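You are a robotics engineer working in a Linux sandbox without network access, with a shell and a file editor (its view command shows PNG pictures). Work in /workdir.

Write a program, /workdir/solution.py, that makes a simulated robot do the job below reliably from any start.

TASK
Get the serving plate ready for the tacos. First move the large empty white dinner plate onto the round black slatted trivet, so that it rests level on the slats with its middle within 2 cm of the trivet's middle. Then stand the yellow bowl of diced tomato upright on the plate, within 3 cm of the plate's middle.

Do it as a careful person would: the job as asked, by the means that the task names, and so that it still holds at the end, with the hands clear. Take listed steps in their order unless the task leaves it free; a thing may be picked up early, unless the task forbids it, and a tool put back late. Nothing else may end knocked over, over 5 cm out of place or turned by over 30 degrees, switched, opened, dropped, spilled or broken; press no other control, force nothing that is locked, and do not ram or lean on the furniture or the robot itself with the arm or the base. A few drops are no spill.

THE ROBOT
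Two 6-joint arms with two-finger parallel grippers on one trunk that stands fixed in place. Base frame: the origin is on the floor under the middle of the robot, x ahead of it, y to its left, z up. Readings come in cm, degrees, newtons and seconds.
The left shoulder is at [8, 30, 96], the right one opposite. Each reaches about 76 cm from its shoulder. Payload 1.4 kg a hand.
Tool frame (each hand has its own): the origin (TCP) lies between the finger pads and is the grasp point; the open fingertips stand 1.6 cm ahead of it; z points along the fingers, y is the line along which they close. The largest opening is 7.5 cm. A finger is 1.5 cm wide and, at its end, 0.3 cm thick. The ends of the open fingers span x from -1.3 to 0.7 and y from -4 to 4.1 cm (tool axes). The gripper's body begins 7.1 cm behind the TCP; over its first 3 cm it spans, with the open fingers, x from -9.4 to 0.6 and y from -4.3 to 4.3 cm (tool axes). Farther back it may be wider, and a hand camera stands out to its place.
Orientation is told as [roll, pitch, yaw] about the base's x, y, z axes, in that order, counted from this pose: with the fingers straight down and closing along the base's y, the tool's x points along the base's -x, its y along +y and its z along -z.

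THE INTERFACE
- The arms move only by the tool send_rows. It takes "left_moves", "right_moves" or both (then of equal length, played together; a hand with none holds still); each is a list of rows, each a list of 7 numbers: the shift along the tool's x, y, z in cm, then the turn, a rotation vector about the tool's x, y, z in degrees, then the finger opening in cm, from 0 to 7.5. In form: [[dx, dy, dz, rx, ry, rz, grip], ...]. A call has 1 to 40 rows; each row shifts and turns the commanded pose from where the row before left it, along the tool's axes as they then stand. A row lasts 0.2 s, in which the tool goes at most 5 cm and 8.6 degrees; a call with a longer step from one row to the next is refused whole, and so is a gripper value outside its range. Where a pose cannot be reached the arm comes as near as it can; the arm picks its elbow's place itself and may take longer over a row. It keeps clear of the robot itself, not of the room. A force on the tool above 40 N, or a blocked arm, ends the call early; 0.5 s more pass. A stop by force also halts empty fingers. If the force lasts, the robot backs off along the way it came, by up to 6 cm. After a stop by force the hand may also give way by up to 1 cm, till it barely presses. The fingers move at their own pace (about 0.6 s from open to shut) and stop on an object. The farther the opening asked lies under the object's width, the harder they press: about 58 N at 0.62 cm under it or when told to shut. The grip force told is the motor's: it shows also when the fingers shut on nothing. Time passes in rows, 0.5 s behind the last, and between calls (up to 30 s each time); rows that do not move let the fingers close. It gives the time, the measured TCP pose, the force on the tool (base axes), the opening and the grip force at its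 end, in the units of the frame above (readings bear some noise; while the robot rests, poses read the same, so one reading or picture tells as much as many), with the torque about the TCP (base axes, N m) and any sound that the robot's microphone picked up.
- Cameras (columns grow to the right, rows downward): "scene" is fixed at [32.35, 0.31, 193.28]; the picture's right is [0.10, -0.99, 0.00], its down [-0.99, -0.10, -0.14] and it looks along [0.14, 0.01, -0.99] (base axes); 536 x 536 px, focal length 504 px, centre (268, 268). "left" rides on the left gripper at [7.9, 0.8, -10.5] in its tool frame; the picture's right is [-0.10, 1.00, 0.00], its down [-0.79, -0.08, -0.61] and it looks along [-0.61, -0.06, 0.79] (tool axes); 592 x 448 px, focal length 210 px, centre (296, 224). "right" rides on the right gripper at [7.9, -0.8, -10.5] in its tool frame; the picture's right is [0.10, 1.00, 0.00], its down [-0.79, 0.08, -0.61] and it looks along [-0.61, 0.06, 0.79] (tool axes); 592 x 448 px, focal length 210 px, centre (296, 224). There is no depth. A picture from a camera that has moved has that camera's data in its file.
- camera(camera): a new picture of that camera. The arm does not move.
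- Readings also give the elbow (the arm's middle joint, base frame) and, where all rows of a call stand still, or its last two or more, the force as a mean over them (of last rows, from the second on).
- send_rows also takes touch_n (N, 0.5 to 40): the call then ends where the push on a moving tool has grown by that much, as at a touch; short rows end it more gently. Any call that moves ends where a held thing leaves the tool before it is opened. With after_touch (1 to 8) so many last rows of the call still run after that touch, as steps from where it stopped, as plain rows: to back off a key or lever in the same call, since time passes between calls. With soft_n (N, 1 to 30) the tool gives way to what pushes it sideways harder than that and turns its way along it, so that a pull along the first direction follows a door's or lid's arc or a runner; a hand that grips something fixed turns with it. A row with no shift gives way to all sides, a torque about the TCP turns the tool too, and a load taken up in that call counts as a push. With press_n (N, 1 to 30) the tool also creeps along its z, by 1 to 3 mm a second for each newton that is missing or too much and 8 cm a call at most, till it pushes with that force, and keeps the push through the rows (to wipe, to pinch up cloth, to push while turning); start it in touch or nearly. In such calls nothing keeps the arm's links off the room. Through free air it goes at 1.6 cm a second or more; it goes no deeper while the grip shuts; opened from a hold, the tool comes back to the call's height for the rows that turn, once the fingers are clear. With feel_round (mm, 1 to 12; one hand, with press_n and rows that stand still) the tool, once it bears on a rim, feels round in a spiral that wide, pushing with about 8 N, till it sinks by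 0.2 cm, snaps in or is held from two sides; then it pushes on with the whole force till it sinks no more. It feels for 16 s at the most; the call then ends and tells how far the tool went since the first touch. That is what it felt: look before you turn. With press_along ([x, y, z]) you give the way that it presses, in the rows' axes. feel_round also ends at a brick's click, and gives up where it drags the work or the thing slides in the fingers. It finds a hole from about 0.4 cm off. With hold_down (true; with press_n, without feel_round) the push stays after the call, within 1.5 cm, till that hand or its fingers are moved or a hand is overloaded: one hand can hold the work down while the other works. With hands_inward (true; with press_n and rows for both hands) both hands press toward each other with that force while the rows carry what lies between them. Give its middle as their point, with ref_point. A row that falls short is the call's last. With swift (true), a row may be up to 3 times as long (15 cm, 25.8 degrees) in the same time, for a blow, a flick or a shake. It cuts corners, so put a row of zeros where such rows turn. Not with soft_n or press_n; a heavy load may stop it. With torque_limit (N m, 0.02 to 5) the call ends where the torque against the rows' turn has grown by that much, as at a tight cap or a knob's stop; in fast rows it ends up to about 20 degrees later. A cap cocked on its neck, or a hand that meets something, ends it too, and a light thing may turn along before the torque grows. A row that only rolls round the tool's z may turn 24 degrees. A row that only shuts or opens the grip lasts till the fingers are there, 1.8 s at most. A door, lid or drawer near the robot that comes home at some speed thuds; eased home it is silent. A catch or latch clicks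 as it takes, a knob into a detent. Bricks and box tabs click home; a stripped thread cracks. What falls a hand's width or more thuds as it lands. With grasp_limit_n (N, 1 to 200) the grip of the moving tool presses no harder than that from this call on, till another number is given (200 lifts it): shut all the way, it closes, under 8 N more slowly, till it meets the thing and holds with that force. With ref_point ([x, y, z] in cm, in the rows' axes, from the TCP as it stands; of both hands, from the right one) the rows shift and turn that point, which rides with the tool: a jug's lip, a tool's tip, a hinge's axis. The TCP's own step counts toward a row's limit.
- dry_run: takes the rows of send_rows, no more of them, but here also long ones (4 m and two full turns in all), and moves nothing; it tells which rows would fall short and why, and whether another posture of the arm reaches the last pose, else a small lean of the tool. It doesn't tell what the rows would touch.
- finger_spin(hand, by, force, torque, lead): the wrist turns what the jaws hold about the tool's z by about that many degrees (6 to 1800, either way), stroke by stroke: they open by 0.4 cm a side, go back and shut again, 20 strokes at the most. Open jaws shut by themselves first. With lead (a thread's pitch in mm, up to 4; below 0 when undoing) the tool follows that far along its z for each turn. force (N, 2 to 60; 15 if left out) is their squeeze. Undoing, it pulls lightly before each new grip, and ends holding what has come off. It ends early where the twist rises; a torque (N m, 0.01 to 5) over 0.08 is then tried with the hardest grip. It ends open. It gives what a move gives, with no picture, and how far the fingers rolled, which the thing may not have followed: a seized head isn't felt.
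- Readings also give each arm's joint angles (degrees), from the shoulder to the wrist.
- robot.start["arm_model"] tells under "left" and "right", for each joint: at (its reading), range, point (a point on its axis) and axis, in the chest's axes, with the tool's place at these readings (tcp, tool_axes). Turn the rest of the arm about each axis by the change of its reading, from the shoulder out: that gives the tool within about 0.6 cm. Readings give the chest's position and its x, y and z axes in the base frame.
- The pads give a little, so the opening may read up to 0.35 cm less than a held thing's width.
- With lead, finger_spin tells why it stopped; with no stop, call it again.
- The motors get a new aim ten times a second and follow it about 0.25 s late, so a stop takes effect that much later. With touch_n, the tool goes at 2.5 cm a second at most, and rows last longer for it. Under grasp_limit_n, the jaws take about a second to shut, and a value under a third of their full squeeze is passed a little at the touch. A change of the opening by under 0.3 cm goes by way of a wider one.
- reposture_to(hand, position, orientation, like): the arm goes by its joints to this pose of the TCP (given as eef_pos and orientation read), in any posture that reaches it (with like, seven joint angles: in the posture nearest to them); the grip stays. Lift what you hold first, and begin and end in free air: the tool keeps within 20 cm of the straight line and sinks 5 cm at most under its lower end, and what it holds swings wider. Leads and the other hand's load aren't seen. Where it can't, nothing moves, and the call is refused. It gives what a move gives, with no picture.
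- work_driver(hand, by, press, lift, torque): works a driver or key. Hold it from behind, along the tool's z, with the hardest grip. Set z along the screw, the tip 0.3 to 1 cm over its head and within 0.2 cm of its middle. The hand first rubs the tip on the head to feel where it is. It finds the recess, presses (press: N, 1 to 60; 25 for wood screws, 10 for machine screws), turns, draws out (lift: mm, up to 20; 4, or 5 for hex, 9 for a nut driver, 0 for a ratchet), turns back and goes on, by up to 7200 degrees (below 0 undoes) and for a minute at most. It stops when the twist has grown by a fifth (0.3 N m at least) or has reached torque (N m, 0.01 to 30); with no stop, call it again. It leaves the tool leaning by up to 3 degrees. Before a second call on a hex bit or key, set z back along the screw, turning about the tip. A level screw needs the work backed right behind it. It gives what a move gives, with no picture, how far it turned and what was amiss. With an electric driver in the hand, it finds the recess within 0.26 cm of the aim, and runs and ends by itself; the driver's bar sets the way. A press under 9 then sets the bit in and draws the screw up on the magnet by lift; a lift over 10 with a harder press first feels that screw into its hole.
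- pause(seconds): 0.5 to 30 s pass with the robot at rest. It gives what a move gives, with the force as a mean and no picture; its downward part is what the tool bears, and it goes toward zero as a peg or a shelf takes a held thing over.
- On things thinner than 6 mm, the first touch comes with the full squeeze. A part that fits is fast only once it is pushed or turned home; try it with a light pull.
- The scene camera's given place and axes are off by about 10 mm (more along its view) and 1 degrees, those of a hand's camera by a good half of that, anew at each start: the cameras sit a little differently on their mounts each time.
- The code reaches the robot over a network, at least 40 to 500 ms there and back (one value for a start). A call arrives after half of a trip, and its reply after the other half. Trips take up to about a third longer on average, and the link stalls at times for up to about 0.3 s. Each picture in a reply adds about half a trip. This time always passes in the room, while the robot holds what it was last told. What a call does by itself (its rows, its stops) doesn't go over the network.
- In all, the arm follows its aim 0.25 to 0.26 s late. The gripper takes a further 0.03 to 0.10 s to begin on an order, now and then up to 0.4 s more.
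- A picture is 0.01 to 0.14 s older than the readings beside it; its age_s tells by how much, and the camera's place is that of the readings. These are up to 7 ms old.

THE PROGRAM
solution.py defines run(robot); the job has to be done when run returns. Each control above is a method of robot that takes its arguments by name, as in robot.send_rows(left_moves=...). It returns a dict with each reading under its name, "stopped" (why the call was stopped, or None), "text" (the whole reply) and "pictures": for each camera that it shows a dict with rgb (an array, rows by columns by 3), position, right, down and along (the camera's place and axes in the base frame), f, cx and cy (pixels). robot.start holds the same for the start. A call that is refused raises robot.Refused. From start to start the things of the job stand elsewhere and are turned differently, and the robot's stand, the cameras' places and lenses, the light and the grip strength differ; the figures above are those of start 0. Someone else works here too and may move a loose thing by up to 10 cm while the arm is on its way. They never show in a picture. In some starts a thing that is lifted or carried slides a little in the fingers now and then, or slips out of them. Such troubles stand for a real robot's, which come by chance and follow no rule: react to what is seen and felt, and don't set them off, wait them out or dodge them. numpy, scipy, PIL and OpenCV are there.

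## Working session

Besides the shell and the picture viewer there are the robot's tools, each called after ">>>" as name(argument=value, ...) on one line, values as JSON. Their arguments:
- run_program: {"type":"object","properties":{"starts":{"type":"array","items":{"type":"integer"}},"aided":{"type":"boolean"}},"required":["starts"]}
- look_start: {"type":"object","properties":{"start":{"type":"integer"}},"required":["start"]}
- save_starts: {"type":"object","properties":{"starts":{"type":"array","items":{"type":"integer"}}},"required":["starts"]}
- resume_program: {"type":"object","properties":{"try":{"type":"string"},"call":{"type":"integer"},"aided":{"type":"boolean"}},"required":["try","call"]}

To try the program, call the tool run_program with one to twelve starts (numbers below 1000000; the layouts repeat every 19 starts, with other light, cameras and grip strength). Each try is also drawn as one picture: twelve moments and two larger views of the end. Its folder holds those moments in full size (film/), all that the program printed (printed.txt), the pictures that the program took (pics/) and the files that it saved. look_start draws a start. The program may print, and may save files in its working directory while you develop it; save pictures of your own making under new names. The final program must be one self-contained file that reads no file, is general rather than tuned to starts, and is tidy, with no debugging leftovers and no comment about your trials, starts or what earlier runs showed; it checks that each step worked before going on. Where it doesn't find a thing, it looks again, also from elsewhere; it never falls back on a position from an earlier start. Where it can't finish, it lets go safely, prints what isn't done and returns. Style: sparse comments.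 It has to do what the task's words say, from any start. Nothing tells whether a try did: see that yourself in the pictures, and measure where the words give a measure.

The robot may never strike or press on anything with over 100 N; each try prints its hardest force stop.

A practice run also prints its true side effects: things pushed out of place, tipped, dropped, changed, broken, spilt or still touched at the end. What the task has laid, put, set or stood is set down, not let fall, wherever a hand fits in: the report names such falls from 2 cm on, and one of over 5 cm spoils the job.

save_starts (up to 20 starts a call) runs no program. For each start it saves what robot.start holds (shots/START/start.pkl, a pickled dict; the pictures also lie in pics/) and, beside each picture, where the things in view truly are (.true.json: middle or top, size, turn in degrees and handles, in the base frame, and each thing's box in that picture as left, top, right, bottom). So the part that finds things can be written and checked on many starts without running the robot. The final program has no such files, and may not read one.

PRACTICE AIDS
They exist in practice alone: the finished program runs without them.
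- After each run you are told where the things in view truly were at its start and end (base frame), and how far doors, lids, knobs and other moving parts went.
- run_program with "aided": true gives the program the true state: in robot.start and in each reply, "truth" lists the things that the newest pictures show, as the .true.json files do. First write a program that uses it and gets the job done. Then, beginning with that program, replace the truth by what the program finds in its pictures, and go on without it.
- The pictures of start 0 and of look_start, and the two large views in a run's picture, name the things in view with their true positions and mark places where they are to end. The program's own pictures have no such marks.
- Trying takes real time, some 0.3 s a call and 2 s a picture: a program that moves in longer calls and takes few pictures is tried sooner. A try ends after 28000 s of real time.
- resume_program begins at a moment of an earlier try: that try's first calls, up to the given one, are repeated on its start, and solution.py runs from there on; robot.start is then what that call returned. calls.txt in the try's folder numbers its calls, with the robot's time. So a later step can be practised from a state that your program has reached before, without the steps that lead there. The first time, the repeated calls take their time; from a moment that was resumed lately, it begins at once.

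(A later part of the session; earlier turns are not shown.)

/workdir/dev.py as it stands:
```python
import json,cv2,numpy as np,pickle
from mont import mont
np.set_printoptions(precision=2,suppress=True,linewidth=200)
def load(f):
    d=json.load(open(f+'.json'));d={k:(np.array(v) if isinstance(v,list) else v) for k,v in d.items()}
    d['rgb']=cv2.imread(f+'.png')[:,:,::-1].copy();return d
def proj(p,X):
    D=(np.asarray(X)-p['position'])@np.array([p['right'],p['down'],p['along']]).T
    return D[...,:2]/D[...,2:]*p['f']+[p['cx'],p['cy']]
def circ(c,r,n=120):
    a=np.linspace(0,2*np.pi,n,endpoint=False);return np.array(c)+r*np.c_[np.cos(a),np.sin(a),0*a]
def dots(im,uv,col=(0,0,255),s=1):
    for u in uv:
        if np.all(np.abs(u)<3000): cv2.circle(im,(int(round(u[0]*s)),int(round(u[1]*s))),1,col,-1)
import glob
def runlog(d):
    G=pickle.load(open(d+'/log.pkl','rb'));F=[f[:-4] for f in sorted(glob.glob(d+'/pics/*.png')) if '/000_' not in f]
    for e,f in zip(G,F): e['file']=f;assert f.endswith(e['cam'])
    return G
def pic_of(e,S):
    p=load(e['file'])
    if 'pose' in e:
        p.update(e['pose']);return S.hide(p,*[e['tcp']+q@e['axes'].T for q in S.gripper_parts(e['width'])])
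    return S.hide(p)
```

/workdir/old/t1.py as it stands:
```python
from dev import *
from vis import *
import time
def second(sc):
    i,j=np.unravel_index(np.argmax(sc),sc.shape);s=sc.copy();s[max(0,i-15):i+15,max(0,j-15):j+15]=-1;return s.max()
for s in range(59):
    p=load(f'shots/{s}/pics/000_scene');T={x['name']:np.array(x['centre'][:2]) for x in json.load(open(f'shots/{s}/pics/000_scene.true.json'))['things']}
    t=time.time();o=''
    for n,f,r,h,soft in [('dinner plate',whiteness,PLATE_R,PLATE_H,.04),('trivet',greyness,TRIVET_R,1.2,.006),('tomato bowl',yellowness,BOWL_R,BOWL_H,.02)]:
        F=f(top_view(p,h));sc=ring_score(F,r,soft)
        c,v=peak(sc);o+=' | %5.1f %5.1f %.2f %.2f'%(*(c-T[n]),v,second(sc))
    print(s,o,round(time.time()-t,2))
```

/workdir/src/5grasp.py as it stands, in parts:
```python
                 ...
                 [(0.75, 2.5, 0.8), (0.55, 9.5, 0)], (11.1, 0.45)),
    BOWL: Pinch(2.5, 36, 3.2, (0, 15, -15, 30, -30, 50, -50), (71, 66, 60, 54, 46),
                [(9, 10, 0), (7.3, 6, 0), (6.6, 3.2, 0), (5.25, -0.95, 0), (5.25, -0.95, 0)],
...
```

```bash
cd /workdir && cat src/6job.py src/dbg.py build.sh lg.sh sm.sh
```

```text
# ---------------------------------------------------------------- the job

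SIDE_BY_SIDE = PLATE.radius + BOWL.radius


class Job:
    """at: the middle of each thing's rim, as the scene camera places it."""

    def __init__(self, robot):
        self.robot = robot
        self.arms = [Arm(robot, "right"), Arm(robot, "left")]
        self.troubles = Setback, robot.Refused
        self.at, self.plate_home = {}, None
        self.plate_level, self.tippy = False, False
        self.reaching, self.load = None, None

    def level_under(self, thing, place):
        """How high over the counter the thing's foot rests at this place."""
        if thing is PLATE:
            return np.interp(apart(place, self.at[TRIVET]), (5, 14.5, 19), (TRIVET.height, 0.7, 0))
        floor = self.level_under(PLATE, self.at[PLATE]) + PLATE_FLOOR
        return np.interp(apart(place, self.at[PLATE]), (4, 12, 16), (floor, floor + 1.3, 0))

    def lies_flat(self, thing):
        distance = apart(self.at[thing], self.at[TRIVET if thing is PLATE else PLATE])
        return distance > 19 or (distance < 5.5 if thing is PLATE else distance < 4 and self.lies_flat(PLATE))

    def others(self, thing):
        return {other: top for other, top in self.at.items() if other is not thing}

    def overview(self):
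        return hide(self.robot.camera(camera="scene")["pictures"]["scene"])

    def look_around(self, thing):
        """Search again with the arms moved, and through the hand cameras."""
        for arm, y in zip(self.arms[::-1] * 2, (38, -30, 20, -18)):
            arm.sweep(above((36, y), 26), pinch_axes(20 * arm.side, 60, arm.side), 7.5)
            sightings = [(pic, search(pic, thing)) for pic in (self.overview(), arm.look())]
            self.park(arm)
            for pic, point in sightings:
                if point is not None:
                    return pic, point
        raise Setback(f"the {thing.name} is nowhere to be seen")

    def survey(self):
        pic = self.overview()
        sightings = {}
        for thing in (PLATE, BOWL):
            point = search(pic, thing)
            sightings[thing] = self.look_around(thing) if point is None else (pic, point)
        plate, known = sightings[PLATE][1], self.at.get(TRIVET)
        trivet = search(hide(pic, body_of(PLATE, Rim(plate))), TRIVET, known)
        if trivet is None:
            covered = known is not None and apart(known, plate) < SIDE_BY_SIDE
            trivet = known if covered else self.look_around(TRIVET)[1]
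        self.at[TRIVET] = trivet
        for thing, (view, point) in sightings.items():
            self.at[thing] = at_height(view, point, self.level_under(thing, point) + thing.height)
        if self.plate_home is None or apart(plate, trivet) > 9:
            self.plate_home = plate
        if apart(plate, trivet) > SIDE_BY_SIDE:
            self.tippy |= at_counter_edge(pic, trivet)
        note('survey',*[(tr(t),err(t,c)) for t,c in self.at.items()])  #dbg

    def park(self, arm):
        rest = above((26, 35 * arm.side), 14)
        if arm.tcp[2] < rest[2] - 3:
            tcp = above(arm.tcp, 12)
            arm.follow([(tcp, arm.chain.eased(tcp, arm.axes))])
        if np.linalg.norm(arm.tcp - rest) > 1.5:
            arm.sweep(rest, pinch_axes(10 * arm.side, 60, arm.side), 3.5)
            st(arm,'parked')  #dbg
            arm.command = arm.tcp, arm.read_axes

    def release(self):
        self.load = None
        if self.reaching:
            draw_out(*self.reaching)
        self.reaching = None

    def clear(self):
        """Set down what is held where it is, and take the hands away."""
        for _ in range(4):
            try:
                load, self.load = self.load, None
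                if load and load.is_held():
                    load.aim, load.stance = load.foot, load.stance._replace(azimuth=azimuth_of(load.arm.axes[:, 2]))
                    load.set_down(self.level_under(load.thing, load.aim - load.offset))
                self.release()
                for arm in self.arms:
                    self.park(arm)
                return
            except self.troubles as trouble:
                print("While clearing:", trouble)

    def stance(self, arm, thing, place):
        rim = Rim(above(place, self.level_under(thing, place) + thing.height))
        return best_stance(arm, thing, rim, self.others(thing))

    def effort(self, thing, *places):
        """The cost of holding the thing at all these places, and the arm that does it best."""
        costs = [sum(self.stance(arm, thing, place).cost for place in places) for arm in self.arms]
        return min(costs), self.arms[np.argmin(costs)]

    def free_spots(self, thing):
        pic = hide(self.overview(), *(body_of(other, Rim(top)) for other, top in self.others(thing).items()))
        place, trivet = self.at[thing], self.at[TRIVET]
        if thing is BOWL:
            return bare_spots(pic, thing, place)
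        on_the_way = [short_of(trivet, place, distance) for distance in np.arange(23, apart(place, trivet), 2)]
        return on_the_way + [spot for spot in bare_spots(pic, thing, place)
                             if off_path(self.at[BOWL], place, above(spot, 0)) > SIDE_BY_SIDE + 1]

    def route(self, thing, goal):
        """The arm to use, and a spot to hand the thing over at if one arm cannot go all the way."""
        start, relay = self.at[thing], None
        least, arm = self.effort(thing, start, goal)
        if least > 2.5:
            for spot in self.free_spots(thing)[:150]:
                first, first_arm = self.effort(thing, start, spot)
                cost = 1.5 + first + self.effort(thing, spot, goal)[0] + 0.01 * apart(start, spot)
                if cost < least:
                    least, arm, relay = cost, first_arm, spot
        note('route',thing.name,'%.2f'%least,arm.name,relay)  #dbg
        if least > 7.5:
            raise Setback(f"the {thing.name} cannot be taken to its place with either arm")
        return arm, relay

    def travel_height(self, thing, begin, end):
        """As low as clears what lies on the way."""
        tops = [top[2] - COUNTER for other, top in self.others(thing).items()
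                if other is not BOWL and off_path(top, begin, end) < thing.radius + other.radius + 1]
        return max([0, *tops]) + 2

    def pick(self, arm, thing):
        pinch, rim, flat = PINCH[thing], Rim(self.at[thing]), self.lies_flat(thing)
        stance = self.stance(arm, thing, rim.centre)
        arm.sweep(*pose_at(arm, rim, stance, pinch.way[0]), pinch.opening)
        doubts = [(4, 1, 4) if flat else (4, 2.5, 8), (2.5, 0.7, 2), (1.5, 0.5, 1), (1, 0.5, 1)]
        for i, doubt in enumerate(doubts):
            seen = fit_rim(arm.look(), thing, rim, doubt, arm.tcp)
            st(arm,'view%d'%i,'share %.2f'%seen.share,'d',seen.centre-rim.centre,'tilt %.1f'%tilt_of(seen.normal),'err',err(thing,seen.centre),tr(thing))  #dbg
            if seen.share < 0.35 or apart(seen.centre, rim.centre) > 1.7 * doubt[0]:
                raise Setback(f"the {thing.name} is not where it was")
            rim = arm.level_by(seen) if flat else seen
            if i == 0:
                offset = rim.centre - self.at[thing]
                stance = best_stance(arm, thing, rim, {key: top + offset for key, top in self.others(thing).items()})
                note(stance)  #dbg
            tcp, axes = pose_at(arm, rim, stance, pinch.way[i + 1])
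            if i == 2:
                self.reaching = arm, pinch
            if i < 3:
                arm.follow([(tcp, axes)], step=1 if self.reaching else 2)
                arm.settle(tcp, 0.6 if i else 1.5)
        arm.follow([(tcp, axes, 1), (tcp, axes, 0)], step=0.2, dwell=3, grasp_limit_n=pinch.squeeze)
        st(arm,'shut')  #dbg
        place = self.at[thing]
        load = Load(arm, thing, stance, rim.centre - place)
        if not load.is_held() or arm.width > 1.3:
            raise Setback(f"the fingers did not get the {thing.name}'s rim")
        self.load = load
        load.lift(self.level_under(thing, place), self.travel_height(thing, place, place))
        load.inspect()

    def carry(self, place):
        load = self.load
        height = self.travel_height(load.thing, load.foot - load.offset, above(place, 0))
        foot = above(place, height) + load.offset
        for _ in range(2):
            if foot[2] > load.foot[2] + 0.7:
                load.move(np.array([*load.aim[:2], foot[2]]))
                load.inspect()
        stance = self.stance(load.arm, load.thing, place)
        note('carry',foot,stance)  #dbg
        if stance.cost > 6:
            raise Setback(f"this arm cannot take the {load.thing.name} any farther")
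        load.move(foot, stance)
        return load.inspect()

    def shift(self, arm, thing, spot):
        self.pick(arm, thing)
        self.carry(spot)
        self.load.set_down(0)
        self.release()

    def track_plate(self):
        """Find the held plate in the scene; returns the picture with the plate hidden."""
        load, pic = self.load, self.overview()
        guess = Rim(load.rim.centre - load.offset, load.rim.normal)
        seen = fit_rim(pic, PLATE, guess, (2.5, 1.5, 1))
        if seen.share < 0.45:
            raise Setback("the plate is not seen in the hand")
        self.at[PLATE] = at_height(pic, seen.centre, guess.centre[2] - COUNTER)
        load.offset = load.rim.centre - self.at[PLATE]
        note('track %.2f'%seen.share,'offset',load.offset,'togo',(self.at[TRIVET]-self.at[PLATE])[:2],err(PLATE,self.at[PLATE]),err(TRIVET,self.at[TRIVET]),tr(TRIVET))  #dbg
        return hide(pic, body_of(PLATE, seen))

    def bowl_in_way(self, place, gap):
        return off_path(above(place, 0), self.at[PLATE], self.at[TRIVET]) < SIDE_BY_SIDE + gap

    def move_bowl_aside(self):
        start = self.at[BOWL]
        spots = [spot for spot in self.free_spots(BOWL) if not self.bowl_in_way(spot, 3.5)]
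        if not spots:
            raise Setback("there is no room to set the bowl aside")
        spot = min(spots[:40], key=lambda spot: self.effort(BOWL, start, spot)[0] + 0.1 * apart(start, spot))
        note('aside',spot)  #dbg
        self.shift(self.effort(BOWL, start, spot)[1], BOWL, spot)

    def place_plate(self):
        self.plate_level = False
        arm, relay = self.route(PLATE, self.at[TRIVET])
        if relay is not None:
            return self.shift(arm, PLATE, relay)
        self.pick(arm, PLATE)
        load = self.load
        for distance in (21, 12):
            if distance < 20 or apart(self.at[PLATE], self.at[TRIVET]) > distance:
                self.carry(short_of(self.at[TRIVET], self.plate_home, distance))
                pic = self.track_plate()
                trivet, bowl = search(pic, TRIVET, self.at[TRIVET]), search(pic, BOWL, self.at[BOWL])
                if trivet is None:
                    raise Setback("the trivet is not where it was")
                if apart(trivet, self.at[TRIVET]) > 1.5:
                    self.tippy |= at_counter_edge(pic, trivet)
                self.at[TRIVET] = trivet
                if bowl is not None and self.bowl_in_way(bowl, 0.5):
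                    raise Setback("the bowl is in the plate's way")
        goal = self.at[TRIVET] + 0.6 * self.tippy * heading(0)
        self.carry(short_of(goal, self.plate_home, 0.3))
        self.track_plate()
        load.move(above(goal, TRIVET.height + 1.6) + load.offset)
        load.inspect()
        for left in (2, 1, 0):
            load.set_down(TRIVET.height)
            self.at[PLATE] = self.find_plate(self.overview(), goal)
            miss = (goal - self.at[PLATE]) * [1, 1, 0]
            note('landing miss',miss,tr(PLATE),tr(TRIVET))  #dbg
            if np.linalg.norm(miss) < 0.8 or not left:
                break
            load.lift(TRIVET.height, TRIVET.height + 1.8)
            load.inspect()
            load.move(load.aim + miss)
        self.release()
        self.check_level(arm, load.offset)

    def find_plate(self, pic, near):
        point = search(pic, PLATE, near)
        if point is None:
            raise Setback("the plate is not where it was")
        return at_height(pic, point, self.level_under(PLATE, point) + PLATE.height)

    def check_level(self, arm, offset, *bodies):
        seen = fit_rim(hide(arm.look(), *bodies), PLATE, Rim(self.at[PLATE] + offset), (1.5, 1, 4))
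        st(arm,'after','share %.2f'%seen.share,seen.centre-self.at[PLATE]-offset,'tilt %.1f'%tilt_of(seen.normal),tr(PLATE),tr(TRIVET),tr(BOWL))  #dbg
        if seen.share > 0.25:
            self.plate_level = tilt_of(seen.normal) < 4.5
            self.tippy |= not self.plate_level

    def place_bowl(self):
        plate = self.at[PLATE]
        arm, relay = self.route(BOWL, plate)
        if relay is not None:
            return self.shift(arm, BOWL, relay)
        self.pick(arm, BOWL)
        load = self.load
        if apart(self.at[BOWL], plate) > SIDE_BY_SIDE + 4:
            self.carry(short_of(plate, self.at[BOWL], SIDE_BY_SIDE + 2.5))
        if apart(self.find_plate(self.overview(), plate), plate) > 1.5:
            raise Setback("the plate is not where it was")
        goal = plate + 1.2 * self.tippy * heading(0)
        pic = self.carry(goal)
        for height in (1.8, 1.0):
            seen = fit_rim(pic, PLATE, Rim(plate + load.offset), (1.5, 0.7, 2), arm.tcp)
            note('plate share %.2f'%seen.share,seen.centre-plate-load.offset,np.degrees(seen.normal[:2]),err(PLATE,seen.centre),err(BOWL,load.rim.centre))  #dbg
            if seen.share > 0.25 and np.linalg.norm(seen.centre - plate - load.offset) < 3.5:
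                load.offset = seen.centre - plate
            else:
                plate = goal = self.at[PLATE] = self.find_plate(self.overview(), None)
                self.carry(goal)
            load.move(above(goal, self.level_under(BOWL, goal) + height) + load.offset)
            pic = load.inspect()
        load.set_down(self.level_under(BOWL, goal))
        stood = body_of(BOWL, load.rim)
        self.release()
        self.check_level(arm, load.offset, stood)

    def plate_done(self):
        tolerance = 1.75 if self.bowl_in_way(self.at[BOWL], 0) else 1.5
        return self.plate_level and apart(self.at[PLATE], self.at[TRIVET]) < tolerance

    def bowl_done(self):
        return self.plate_done() and apart(self.at[BOWL], self.at[PLATE]) < 2.4

    def advance(self):
        if self.plate_done():
            self.place_bowl()
        elif self.bowl_in_way(self.at[BOWL], 1.1):
            self.move_bowl_aside()
        else:
            self.place_plate()

    def work(self, rounds=12):
        for left in range(rounds, -1, -1):
            self.clear()
            try:
                self.survey()
                if self.bowl_done():
                    print("Done: the plate is on the trivet and the bowl stands on the plate.")
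                    return
                if left:
                    self.advance()
            except self.troubles as trouble:
                note('SETBACK',trouble)  #dbg
                print("Setback:", trouble)
        self.clear()
        if not self.plate_done():
            print("Not done: the plate does not rest level in the middle of the trivet.")
        print("Not done: the bowl does not stand in the middle of the plate.")


def run(robot):
    robot = Spy(robot)  #dbg
    Job(robot).work()
import pickle,traceback
np.set_printoptions(precision=2,suppress=True,linewidth=200)
LOG=[];TR={};_OUT=[];CLK=[0]
def note(*a):
    _OUT.append('%5.1f p%d '%(CLK[0],len(LOG))+' '.join(str(x) for x in a));open('dbg.txt','w').write('\n'.join(_OUT)+'\n')
def savelog(): pickle.dump(LOG,open('log.pkl','wb'))
class Spy:
    def __init__(s,r):
        s._r=r;s.start=r.start;s.Refused=r.Refused;s._note(r.start);s.last=r.start
    def _note(s,r):
        for x in r.get('truth',[]): TR[x['name']]=x
    def __getattr__(s,n):
        def f(**k):
            r=getattr(s._r,n)(**k);s._note(r)
            if 'clock' in r: s.last=r;CLK[0]=r['clock']
            for key in r:
                if 'sound' in key or 'heard' in key: note('SOUND',key,r[key])
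            if n=='camera':
                LOG.append(dict(cam=k['camera'],truth=dict(TR),read={a:b for a,b in s.last.items() if a not in('pictures','truth')}));savelog()
            return r
        return f
NAMES={'plate':'dinner plate','trivet':'trivet','bowl':'tomato bowl'}
def tr(t):
    x=TR.get(NAMES[t.name]);return (t.name[0].upper(),x['centre'],x['tilt']) if x else ''
def err(t,c):
    x=TR.get(NAMES[t.name]);return (c-np.array(x['centre'])-t.height/2*UP) if x and c is not None else ''
def st(a,tag='',*more):
    note(tag,a.tcp,'lag',a.command[0]-a.tcp,'p %.1f'%np.degrees(np.arcsin(-a.axes[2,2])),'F',a.reply[a.name+'_ft_force'],'w',a.width,*more)
#!/bin/bash
cd /workdir
if [ "$1" = final ]; then cat src/[1-9]*.py | grep -v '#dbg' > solution.py; else cat src/[1-9]*.py src/dbg.py $1 > solution.py; fi
python3 -c "import solution"
#!/bin/bash
grep -v 'bite\|search\|   share\|parked\|Stance' runs/$1/dbg.txt | sed 's/ F \[[^]]*\]//; s/  */ /g; s/array//g' | cut -c1-215
#!/bin/bash
for d in $(ls -d runs/$1_* | sort -V); do echo $(basename $d) bite $(grep bite $d/dbg.txt | awk '{printf "%.1f ",$4}') L$(grep -c LOOSE $d/dbg.txt) land$(grep -c 'landing miss' $d/dbg.txt) $(grep ' after ' $d/dbg.txt | grep -o 'tilt [0-9.]*') true $(grep survey $d/dbg.txt | tail -1 | grep -o '\], [0-9]*)' | tr -dc '0-9 \n'); done
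```

```bash
cd /workdir && ./lg.sh 025_start43 | tail -32; cat runs/025_start43/calls.txt | cut -c1-140 | tail -45; ls runs | tail -30
```

```text
 18.8 p4 view2 [ 41.37 -22.51 92.94] lag [-0.13 -0.13 -0.05] p 23.6 w 3.5 share 0.63 d [ 0.01 0.07 -0.08] tilt 0.1 err [ 0.86 -0.07 -0.59] ('P', [55.2, -27.7, 91.2], 0)
 21.5 p5 view3 [ 45.98 -24.53 92.14] lag [0.27 0.21 0.16] p 21.9 w 3.5 share 0.57 d [ 0.03 0.02 -0.09] tilt 0.3 err [ 0.89 -0.05 -0.69] ('P', [55.2, -27.7, 91.2], 0)
 24.3 p5 shut [ 46.28 -24.35 91.87] lag [-0.19 0.11 -0.03] p 18.7 w 0.45
 27.0 p6 inspect [ 46.09 -24.19 93.19] lag [0.24 0.01 3.99] p 8.4 w 0.47 share 0.48 moved [0.06 0.54 0.15] n [-0.46 0.04] miss [-0.44 -0.71 -0.08] err [ 1.37 0.43 -0.69] ('P', [55.3, -27.6, 93.3], 0)
 28.8 p7 inspect [ 45.73 -24.7 94.46] lag [ 0.54 -0.03 4.31] p 8.3 w 0.47 share 0.46 moved [ 0.01 -0.01 0.01] n [-0.55 -0.33] miss [-0.06 -0.11 0.13] err [ 1.29 0.21 -0.7 ] ('P', [55.0, -28.0, 94.6], 0)
 31.6 p8 inspect [ 45.01 -15.36 95.04] lag [0.58 0.42 3.83] p 7.9 w 0.47 share 0.47 moved [ 0.03 -0.04 -0.04] n [-1. -0.53] miss [-0.01 0.3 -0.49] err [ 1.3 0.45 -0.77] ('P', [54.7, -16.7, 95.3], 1)
 31.6 p9 track 0.94 offset [ 2.69 1.74 -0.66] togo [ 0.43 21.65] [-1.39 -1.29 -0.11] [-1.45 -0.84 -0.05] ('T', [55.2, 4.5, 90.8], 0)
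 35.0 p10 inspect [45.43 -7.99 95.15] lag [0.59 0.66 4.41] p 7.7 w 0.47 share 0.46 moved [-0.21 0.08 0.03] n [-0.96 -0.78] miss [ 0.22 0.44 -0.68] err [ 1.02 0.52 -0.69] ('P', [55.2, -7.6, 95.4], 1)
 35.0 p11 track 0.94 offset [ 2.42 1.59 -0.66] togo [-0.08 12.32] [-1.4 -1.06 -0.02] [-1.47 -0.85 -0.05] ('T', [55.2, 4.5, 90.8], 0)
 39.0 p12 inspect [45.7 1.6 95.28] lag [0.57 0.76 5.19] p 7.4 w 0.47 share 0.44 moved [ 0.05 -0.28 -0.01] n [-0.84 -1.58] miss [-0.06 0.79 -0.86] err [ 1.09 0.2 -0.5 ] ('P', [55.1, 4.0, 95.4], 1)
 39.0 p13 track 0.96 offset [ 2.52 1.1 -0.66] togo [0.08 0.66] [-1.43 -0.9 0.16] [-1.45 -0.74 -0.05] ('T', [55.2, 4.5, 90.8], 0)
 40.8 p14 inspect [45.75 1.69 94.7 ] lag [0.57 0.76 5.31] p 7.9 w 0.47 share 0.44 moved [-0.05 0.18 -0.02] n [-0.63 -0.52] miss [ 0.05 0.34 -0.55] err [ 1.09 0.3 -0.51] ('P', [55.1, 4.2, 94.7], 1)
 44.4 p14 landed [45.83 1.84 93.09] lag [0.01 0.13 0.15] p 16.8 w 0.42
 44.4 p15 landing miss [ 0.07 0.31 -0. ] ('P', [55.2, 4.4, 92.8], 0) ('T', [55.2, 4.5, 90.8], 0)
 49.7 p16 after [40.7 0.36 97.31] lag [-0.12 0.39 0.93] p 25.4 w 3.5 share 0.69 [-0.16 -0.14 0.25] tilt 0.9 ('P', [55.2, 4.4, 92.8], 0) ('T', [55.2, 4.5, 90.8], 0) ('B', [55.4, 26.2, 92.6], 0)
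 54.6 p17 survey (('T', [55.2, 4.5, 90.8], 0), ([-1.45, -0.74, -0.05])) (('P', [55.2, 4.4, 92.8], 0), ([-1.53, -0.94, -0.1 ])) (('B', [55.4, 26.2, 92.6], 0), ([-1.61, -0.59, -0.07]))
 54.6 p17 route bowl 2.18 left None
 58.8 p18 view0 [ 44.45 26.65 104.94] lag [ 0.38 -0.21 0.11] p 70.9 w 3.2 share 0.92 d [ 1.19 0.93 -0.36] tilt 2.3 err [-0.42 0.34 -0.43] ('B', [55.4, 26.2, 92.6], 0)
 60.9 p19 view1 [ 47.63 27.3 101.27] lag [ 0.14 0.1 -0.5 ] p 70.4 w 3.2 share 0.83 d [0.08 0.17 0.15] tilt 0.1 err [-0.26 0.91 -0.21] ('B', [55.4, 26.2, 92.6], 0)
 62.8 p20 view2 [48.47 27.45 98.69] lag [ 0.09 0.09 -0.56] p 70.3 w 3.2 share 0.84 d [ 0.05 -0.09 -0.19] tilt 0.3 err [-0.21 0.84 -0.39] ('B', [55.4, 26.2, 92.6], 0)
 65.6 p21 view3 [49.93 27.29 94.33] lag [ 0.04 0.08 -0.51] p 70.3 w 3.2 share 0.81 d [-0. -0.09 -0.04] tilt 0.2 err [-0.19 0.75 -0.39] ('B', [55.4, 26.2, 92.6], 0)
 68.4 p21 shut [49.93 27.15 93.98] lag [ 0.04 0.12 -0.2 ] p 70.5 w 0.68
 71.0 p22 inspect [50. 27.11 95.73] lag [0.96 0.08 1.47] p 70.7 w 0.65 share 0.69 moved [ 0.02 -0.56 -0.26] n [-3.81 0.02] miss [-0.38 0.61 0.37] err [-0.25 0.71 -0.28] ('B', [55.5, 25.5, 94.1], 4)
 74.5 p24 inspect [ 49.7 27.64 100.54] lag [1.03 0.13 1.04] p 73.9 w 0.65 share 0.71 moved [ 0.01 -0. -0.01] n [-0.48 -0.37] miss [ 0.17 0.03 -0.22] err [-0.11 0.75 -0.28] ('B', [55.1, 26.0, 98.6], 1)
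 79.2 p25 inspect [ 50.27 8.22 100.17] lag [ 0.92 -0.47 1.25] p 68.9 w 0.53 share 0.72 moved [ 0.3 0.01 -0.49] n [-5.66 0.06] miss [-0.34 -0.38 0.15] err [-0.17 0.68 -0.17] ('B', [55.1, 4.5, 98.1], 6)
 79.2 p25 plate share 0.34 [0.07 0.18 0.37] [-0.63 0.05] [-0.04 0.57 -0.05] [-0.17 0.68 -0.17]
 81.2 p26 inspect [49.98 8.03 98.18] lag [ 1.05 -0.16 2.11] p 69.5 w 0.55 share 0.72 moved [-0.02 0.06 0.02] n [-3.99 1.78] miss [0.19 0.1 0.6 ] err [ 0.01 1.03 -0.09] ('B', [54.6, 4.0, 96.0], 4)
 81.2 p26 plate share 0.33 [0.06 0.2 0.03] [-0.44 0.29] [ 0.02 0.77 -0.02] [ 0.01 1.03 -0.09]
 83.1 p27 inspect [50.06 8.19 97.37] lag [ 1.07 -0.18 2.13] p 69.5 w 0.55 share 0.67 moved [ 0.01 -0. 0. ] n [-3.9 2.06] miss [0.17 0.16 0.63] err [ 0. 0.99 -0.1 ] ('B', [54.7, 4.2, 95.2], 4)
 85.4 p27 landed [50.19 8.1 96.85] lag [ 0.01 0.29 -0.31] p 68.4 w 0.55
 90.1 p28 after [ 48.36 9.31 102.41] lag [0.13 0.22 1.08] p 70.1 w 3.23 share 0.61 [-0. 0.11 -0.09] tilt 0.6 ('P', [55.2, 4.4, 92.8], 0) ('T', [55.2, 4.5, 90.8], 0) ('B', [54.7, 4.1, 94.7], 0)
 93.9 p29 survey (('T', [55.2, 4.5, 90.8], 0), ([-1.45, -0.74, -0.05])) (('P', [55.2, 4.4, 92.8], 0), ([-1.53, -0.95, -0.1 ])) (('B', [54.7, 4.1, 94.7], 0), ([-1.5 , -0.87, -0.02]))
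19 31.6 s send_rows
20 31.8 s camera
21 32.1 s camera
22 35.0 s send_rows
23 35.1 s camera
24 35.5 s camera
25 39.0 s send_rows
26 39.1 s camera
27 39.5 s camera
28 40.8 s send_rows
29 41.0 s camera
30 44.4 s send_rows
31 44.6 s camera
32 47.3 s send_rows
33 49.7 s send_rows
34 49.9 s camera
35 51.2 s send_rows
36 54.6 s send_rows
37 54.8 s camera
38 58.8 s send_rows
39 59.0 s camera
40 60.9 s send_rows
41 61.0 s camera
42 62.8 s send_rows
43 63.0 s camera
44 65.6 s send_rows
45 65.7 s camera
46 68.4 s send_rows
47 71.0 s send_rows
48 71.1 s camera
49 71.6 s camera
50 74.5 s send_rows
51 74.7 s camera
52 79.2 s send_rows
53 79.4 s camera
54 81.2 s send_rows
55 81.4 s camera
56 83.1 s send_rows
57 83.2 s camera
58 85.4 s send_rows
59 88.0 s send_rows
60 90.1 s send_rows
61 90.3 s camera
62 93.9 s send_rows
63 94.1 s camera
020_start23
020_start24
020_start5
021_start2
022_start12
022_start19
022_start20
022_start25
022_start26
022_start27
022_start28
022_start29
022_start30
022_start31
022_start32
022_start34
023_start29
024_start29
025_start29
025_start33
025_start36
025_start37
025_start38
025_start39
025_start40
025_start41
025_start42
025_start43
025_start53
025_start54
```

```bash
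cd /workdir && sed -i 's/BOWL: Pinch(2.5, 36, 3.2/BOWL: Pinch(2.5, 28, 3.2/' src/5grasp.py && ./build.sh && grep -n "BOWL: Pinch" solution.py
```

```text
542:    BOWL: Pinch(2.5, 28, 3.2, (0, 15, -15, 30, -30, 50, -50), (71, 66, 60, 54, 46),
```

>>> resume_program(try="025_start43", call=36, aided=true)

```text
start 43: the program crashed; ended at 55 s after 0 calls; force stops 0; side effects: none; picture: runs/026_start43/film.png
truly, at the start (base frame, cm): dinner plate middle [55.2, -27.7, 91.2], turned -2.0 degrees; trivet middle [55.2, 4.5, 90.8], turned 104.0 degrees; tomato bowl middle [55.4, 26.2, 92.6], turned -180.0 degrees; utensil drawer middle [64.6, 50.6, 74.2], slid to 0.0 (shut 0.0, open 34.0); linen drawer middle [64.6, 8.4, 74.2], slid to 0.0 (shut 0.0, open 34.0); packet drawer middle [64.6, -33.9, 74.2], slid to 0.0 (shut 0.0, open 34.0); small bowl middle [77.0, 54.5, 92.0], turned -90.0 degrees
truly, at the end (base frame, cm): dinner plate middle [55.2, 4.4, 92.8], turned 29.0 degrees; trivet middle [55.2, 4.5, 90.8], turned 104.0 degrees; tomato bowl middle [55.4, 26.2, 92.6], turned -180.0 degrees
truly, parts that move: utensil drawer slides from 0 (shut) to 340 (open) mm: 0 at the start, 0 to 0 on the way, 0 at the end; linen drawer slides from 0 (shut) to 340 (open) mm: 0 at the start, 0 to 0 on the way, 0 at the end; packet drawer slides from 0 (shut) to 340 (open) mm: 0 at the start, 0 to 0 on the way, 0 at the end
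Traceback (most recent call last):
  File "solution.py", line 1006, in run
    Job(robot).work()
    ~~~^^^^^^^
  File "solution.py", line 692, in __init__
    self.arms = [Arm(robot, "right"), Arm(robot, "left")]
                 ~~~^^^^^^^^^^^^^^^^
  File "solution.py", line 438, in __init__
    self.views = [in_tool(robot.start["pictures"][name], self.tcp, self.read_axes, self.width)]
                          ~~~~~~~~~~~~~~~~~~~~~~~^^^^^^
KeyError: 'right'
```

```bash
cd /workdir && cat t1.py; cat runs/024_start29/printed.txt | head -20; cat runs/024_start29/dbg.txt | head -30
```

```text
def run(robot):
    def show(r):
        print(r['clock'],r['right_eef_pos'],r['right_orientation'],r['right_joint angles'],r['right_grip_width'],r['stopped'],r.get('taken'),[l for l in r['text'].split('\n') if 'reach' in l]);return r
    r=show(robot.pause(seconds=0.5))
    R=euler("xyz",r["right_orientation"])@FINGERS_DOWN
    d=R.T@UP
    show(robot.send_rows(right_moves=[[*map(float,d),0,0,0,0]]*8))
    show(robot.send_rows(right_moves=[[0,0,0,*map(float,-3*d),0]]*20))
    show(robot.send_rows(right_moves=[[0]*7]*3))
    show(robot.send_rows(right_moves=[[0,0,-.1,0,0,0,0]]*3))
44.9 [38.92, 6.1, 96.35] [-84.2, -1.1, 106.5] [66.0, 30.9, 0.0, 123.2, -55.2, 139.1, -82.1] 0.35 None None []
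47.3 [38.53, 5.38, 103.0] [-83.8, -0.7, 106.7] [66.1, 18.7, 0.0, 121.3, -40.6, 138.9, -82.1] 0.35 None None []
51.9 [38.62, 5.59, 104.26] [-76.4, -8.3, 66.3] [67.0, 57.6, 0.0, 32.5, 84.5, 166.5, 2.9] 0.35 None None ['right hand out of reach, approached as far as the arm can: row 18 (row 18: joint 4, 5 at its end (1 is at the shoulder); short by 0.1 cm and 3.0 degrees)']
53.2 [38.66, 5.76, 104.82] [-76.4, -10.2, 66.3] [67.0, 57.5, 0.0, 31.0, 84.4, 166.5, 3.2] 0.35 None None []
54.6 [38.56, 5.63, 104.84] [-76.3, -11.0, 65.7] [67.0, 58.5, 0.0, 28.8, 86.9, 166.5, 5.5] 0.35 None None []cat: runs/024_start29/dbg.txt: No such file or directory
```

```bash
cd /workdir && ./sm.sh 020; ./sm.sh 022; ./sm.sh 025
```

```text
020_start2 bite 3.9 4.0 4.0 4.2 4.1 4.0 2.4 2.3 2.4 2.3 2.3 L0 land1 tilt 0.5 tilt 0.3 true 0 0 0
020_start5 bite 4.0 4.2 4.0 4.1 4.2 4.2 2.3 2.2 2.3 2.3 2.3 L0 land1 tilt 0.7 tilt 0.7 true 0 0 0
020_start12 bite 3.9 3.8 3.8 3.9 4.0 4.1 2.6 3.0 2.5 2.4 2.2 2.1 2.1 L0 land1 tilt 1.1 tilt 0.9 true 0 0 0
020_start13 bite 3.8 3.7 3.6 3.7 3.7 3.7 2.8 3.4 2.9 2.9 2.9 L0 land1 tilt 0.7 tilt 0.7 true 0 0 0
020_start14 bite 4.0 4.0 4.0 4.1 4.1 4.1 2.5 2.5 2.3 2.3 2.2 2.2 2.2 L0 land1 tilt 0.8 tilt 0.7 true 0 0 0
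020_start18 bite 3.9 4.0 3.9 3.8 4.1 4.3 2.4 2.2 2.7 2.3 2.2 2.1 L0 land1 tilt 0.9 tilt 0.5 true 0 0 0
020_start19 bite 3.9 3.9 3.9 4.0 3.9 3.8 1.5 1.5 1.5 1.5 0.9 L0 land1 tilt 0.7 true 0 0 0
020_start20 bite 3.9 3.9 3.8 3.6 3.5 3.5 3.3 2.3 2.5 2.5 1.6 1.6 1.4 L0 land1 tilt 0.9 tilt 1.1 true 0 0 0
020_start21 bite 3.9 3.9 3.9 3.9 3.9 3.9 2.6 2.6 2.6 2.5 2.4 L0 land1 tilt 0.6 tilt 0.6 true 0 0 0
020_start22 bite 4.0 4.1 4.2 4.3 4.3 4.4 2.8 2.7 2.7 2.3 2.2 2.2 L0 land1 tilt 0.9 tilt 0.7 true 0 0 0
020_start23 bite 4.1 4.2 4.3 4.5 4.7 4.7 2.5 2.3 2.4 2.3 2.3 2.3 L0 land1 tilt 0.9 tilt 0.8 true 0 0 0
020_start24 bite 3.9 3.9 4.0 4.2 4.2 4.2 2.2 2.1 2.1 2.1 2.0 L0 land1 tilt 1.0 tilt 0.8 true 0 0 0
022_start12 bite 4.1 4.1 4.0 4.1 4.0 3.8 2.3 2.6 2.7 2.7 2.2 2.1 2.0 L0 land1 tilt 1.0 tilt 0.9 true 0 0 0
022_start19 bite 3.8 3.8 3.7 3.7 3.6 3.5 2.1 1.7 1.6 1.1 1.0 L0 land1 tilt 0.7 true 0 0 0
022_start20 bite 3.9 3.8 3.7 3.8 3.7 3.5 2.4 2.4 2.3 2.3 2.3 L0 land1 tilt 1.0 tilt 1.4 true 0 0 0
022_start25 bite 4.0 4.2 4.3 4.4 4.4 4.3 2.5 0.9 2.0 2.0 2.0 2.0 2.0 1.9 2.0 L0 land1 tilt 0.9 tilt 1.1 true 0 0 0
022_start26 bite 4.0 4.1 4.1 4.1 4.1 4.2 2.5 2.9 2.9 2.5 2.4 2.3 L0 land1 tilt 0.5 tilt 0.5 true 0 0 0
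022_start27 bite 3.7 3.6 3.6 3.6 3.8 4.0 2.7 2.8 2.7 2.3 2.1 2.0 L0 land1 tilt 0.6 tilt 2.3 true 0 0 0
022_start28 bite 4.1 4.1 4.1 4.2 4.3 4.4 4.1 2.6 2.5 2.4 2.4 2.4 L0 land1 tilt 0.7 tilt 0.7 true 0 0 0
022_start29 bite 3.8 3.7 3.8 4.0 3.9 3.8 3.9 3.8 3.8 3.8 4.2 4.2 4.2 4.3 3.6 4.2 1.2 1.1 1.0 L0 land3 tilt 4.6 tilt 0.2 true 0 0 0
022_start30 bite 4.1 4.0 4.0 3.8 3.8 3.9 2.4 2.2 2.7 2.4 2.2 2.3 L0 land1 tilt 0.3 tilt 0.8 true 0 0 0
022_start31 bite 4.1 4.2 4.4 4.5 4.2 3.8 3.2 3.3 3.2 3.2 2.7 2.6 2.5 L0 land1 tilt 1.2 tilt 1.5 true 0 0 0
022_start32 bite 3.7 3.7 3.6 3.6 3.6 3.5 3.6 2.4 2.3 2.3 2.3 2.2 L0 land1 tilt 0.7 tilt 0.3 true 0 0 0
022_start34 bite 2.7 2.8 4.1 4.1 4.0 4.0 4.1 3.9 4.0 4.2 4.3 2.5 2.4 2.4 2.0 1.9 1.8 L0 land1 tilt 0.4 tilt 2.8 true 0 0 0
025_start29 bite 3.8 3.6 3.7 3.7 3.5 3.5 2.8 2.9 2.3 2.3 2.2 L0 land1 tilt 0.8 tilt 2.4 true 0 0 0
025_start33 bite 4.0 3.9 4.1 4.1 4.0 4.0 4.1 2.5 2.4 2.5 2.5 2.5 2.5 L0 land2 tilt 0.8 tilt 0.5 true 0 0 0
025_start36 bite 4.0 4.0 4.1 4.0 3.9 3.9 3.9 4.2 4.3 2.4 2.4 2.3 2.3 2.3 L0 land1 tilt 0.8 tilt 0.5 true 0 0 0
025_start37 bite 4.0 4.0 3.9 3.8 4.0 4.3 2.4 2.4 2.3 2.4 2.5 2.4 L0 land1 tilt 0.7 tilt 0.5 true 0 0 0
025_start38 bite 4.0 4.0 4.0 4.1 4.0 4.0 2.4 2.4 2.4 2.4 2.1 2.2 L0 land1 tilt 0.8 tilt 1.2 true 0 0 0
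025_start39 bite 3.9 3.7 3.7 3.9 3.8 3.7 2.3 2.2 2.3 2.4 2.4 L0 land1 tilt 0.8 tilt 0.8 true 0 0 0
025_start40 bite 3.8 3.8 3.9 4.0 4.2 4.3 2.5 2.7 2.4 2.3 2.4 L0 land1 tilt 0.6 tilt 0.1 true 0 0 0
025_start41 bite 3.9 4.0 4.0 4.0 4.0 4.3 2.4 2.3 2.2 2.2 2.2 2.2 2.2 2.2 2.2 L0 land1 tilt 1.0 tilt 0.6 true 0 0 0
025_start42 bite 3.5 3.6 3.8 3.8 4.0 4.0 2.3 2.3 2.2 2.2 2.2 2.2 2.3 L0 land1 tilt 1.0 tilt 0.9 true 0 0 0
025_start43 bite 4.1 4.0 4.0 4.2 4.2 4.2 1.9 1.9 1.5 1.5 1.5 L0 land1 tilt 0.9 tilt 0.6 true 0 0 0
025_start53 bite 2.3 2.3 3.8 3.8 3.7 3.8 3.9 3.8 2.2 2.2 2.2 2.2 2.2 L0 land1 tilt 0.6 tilt 0.6 true 0 0 0
025_start54 bite 3.6 3.6 3.5 3.7 3.6 3.8 2.3 2.2 2.2 2.2 2.3 L0 land1 tilt 0.9 tilt 0.2 true 0 0 0
```

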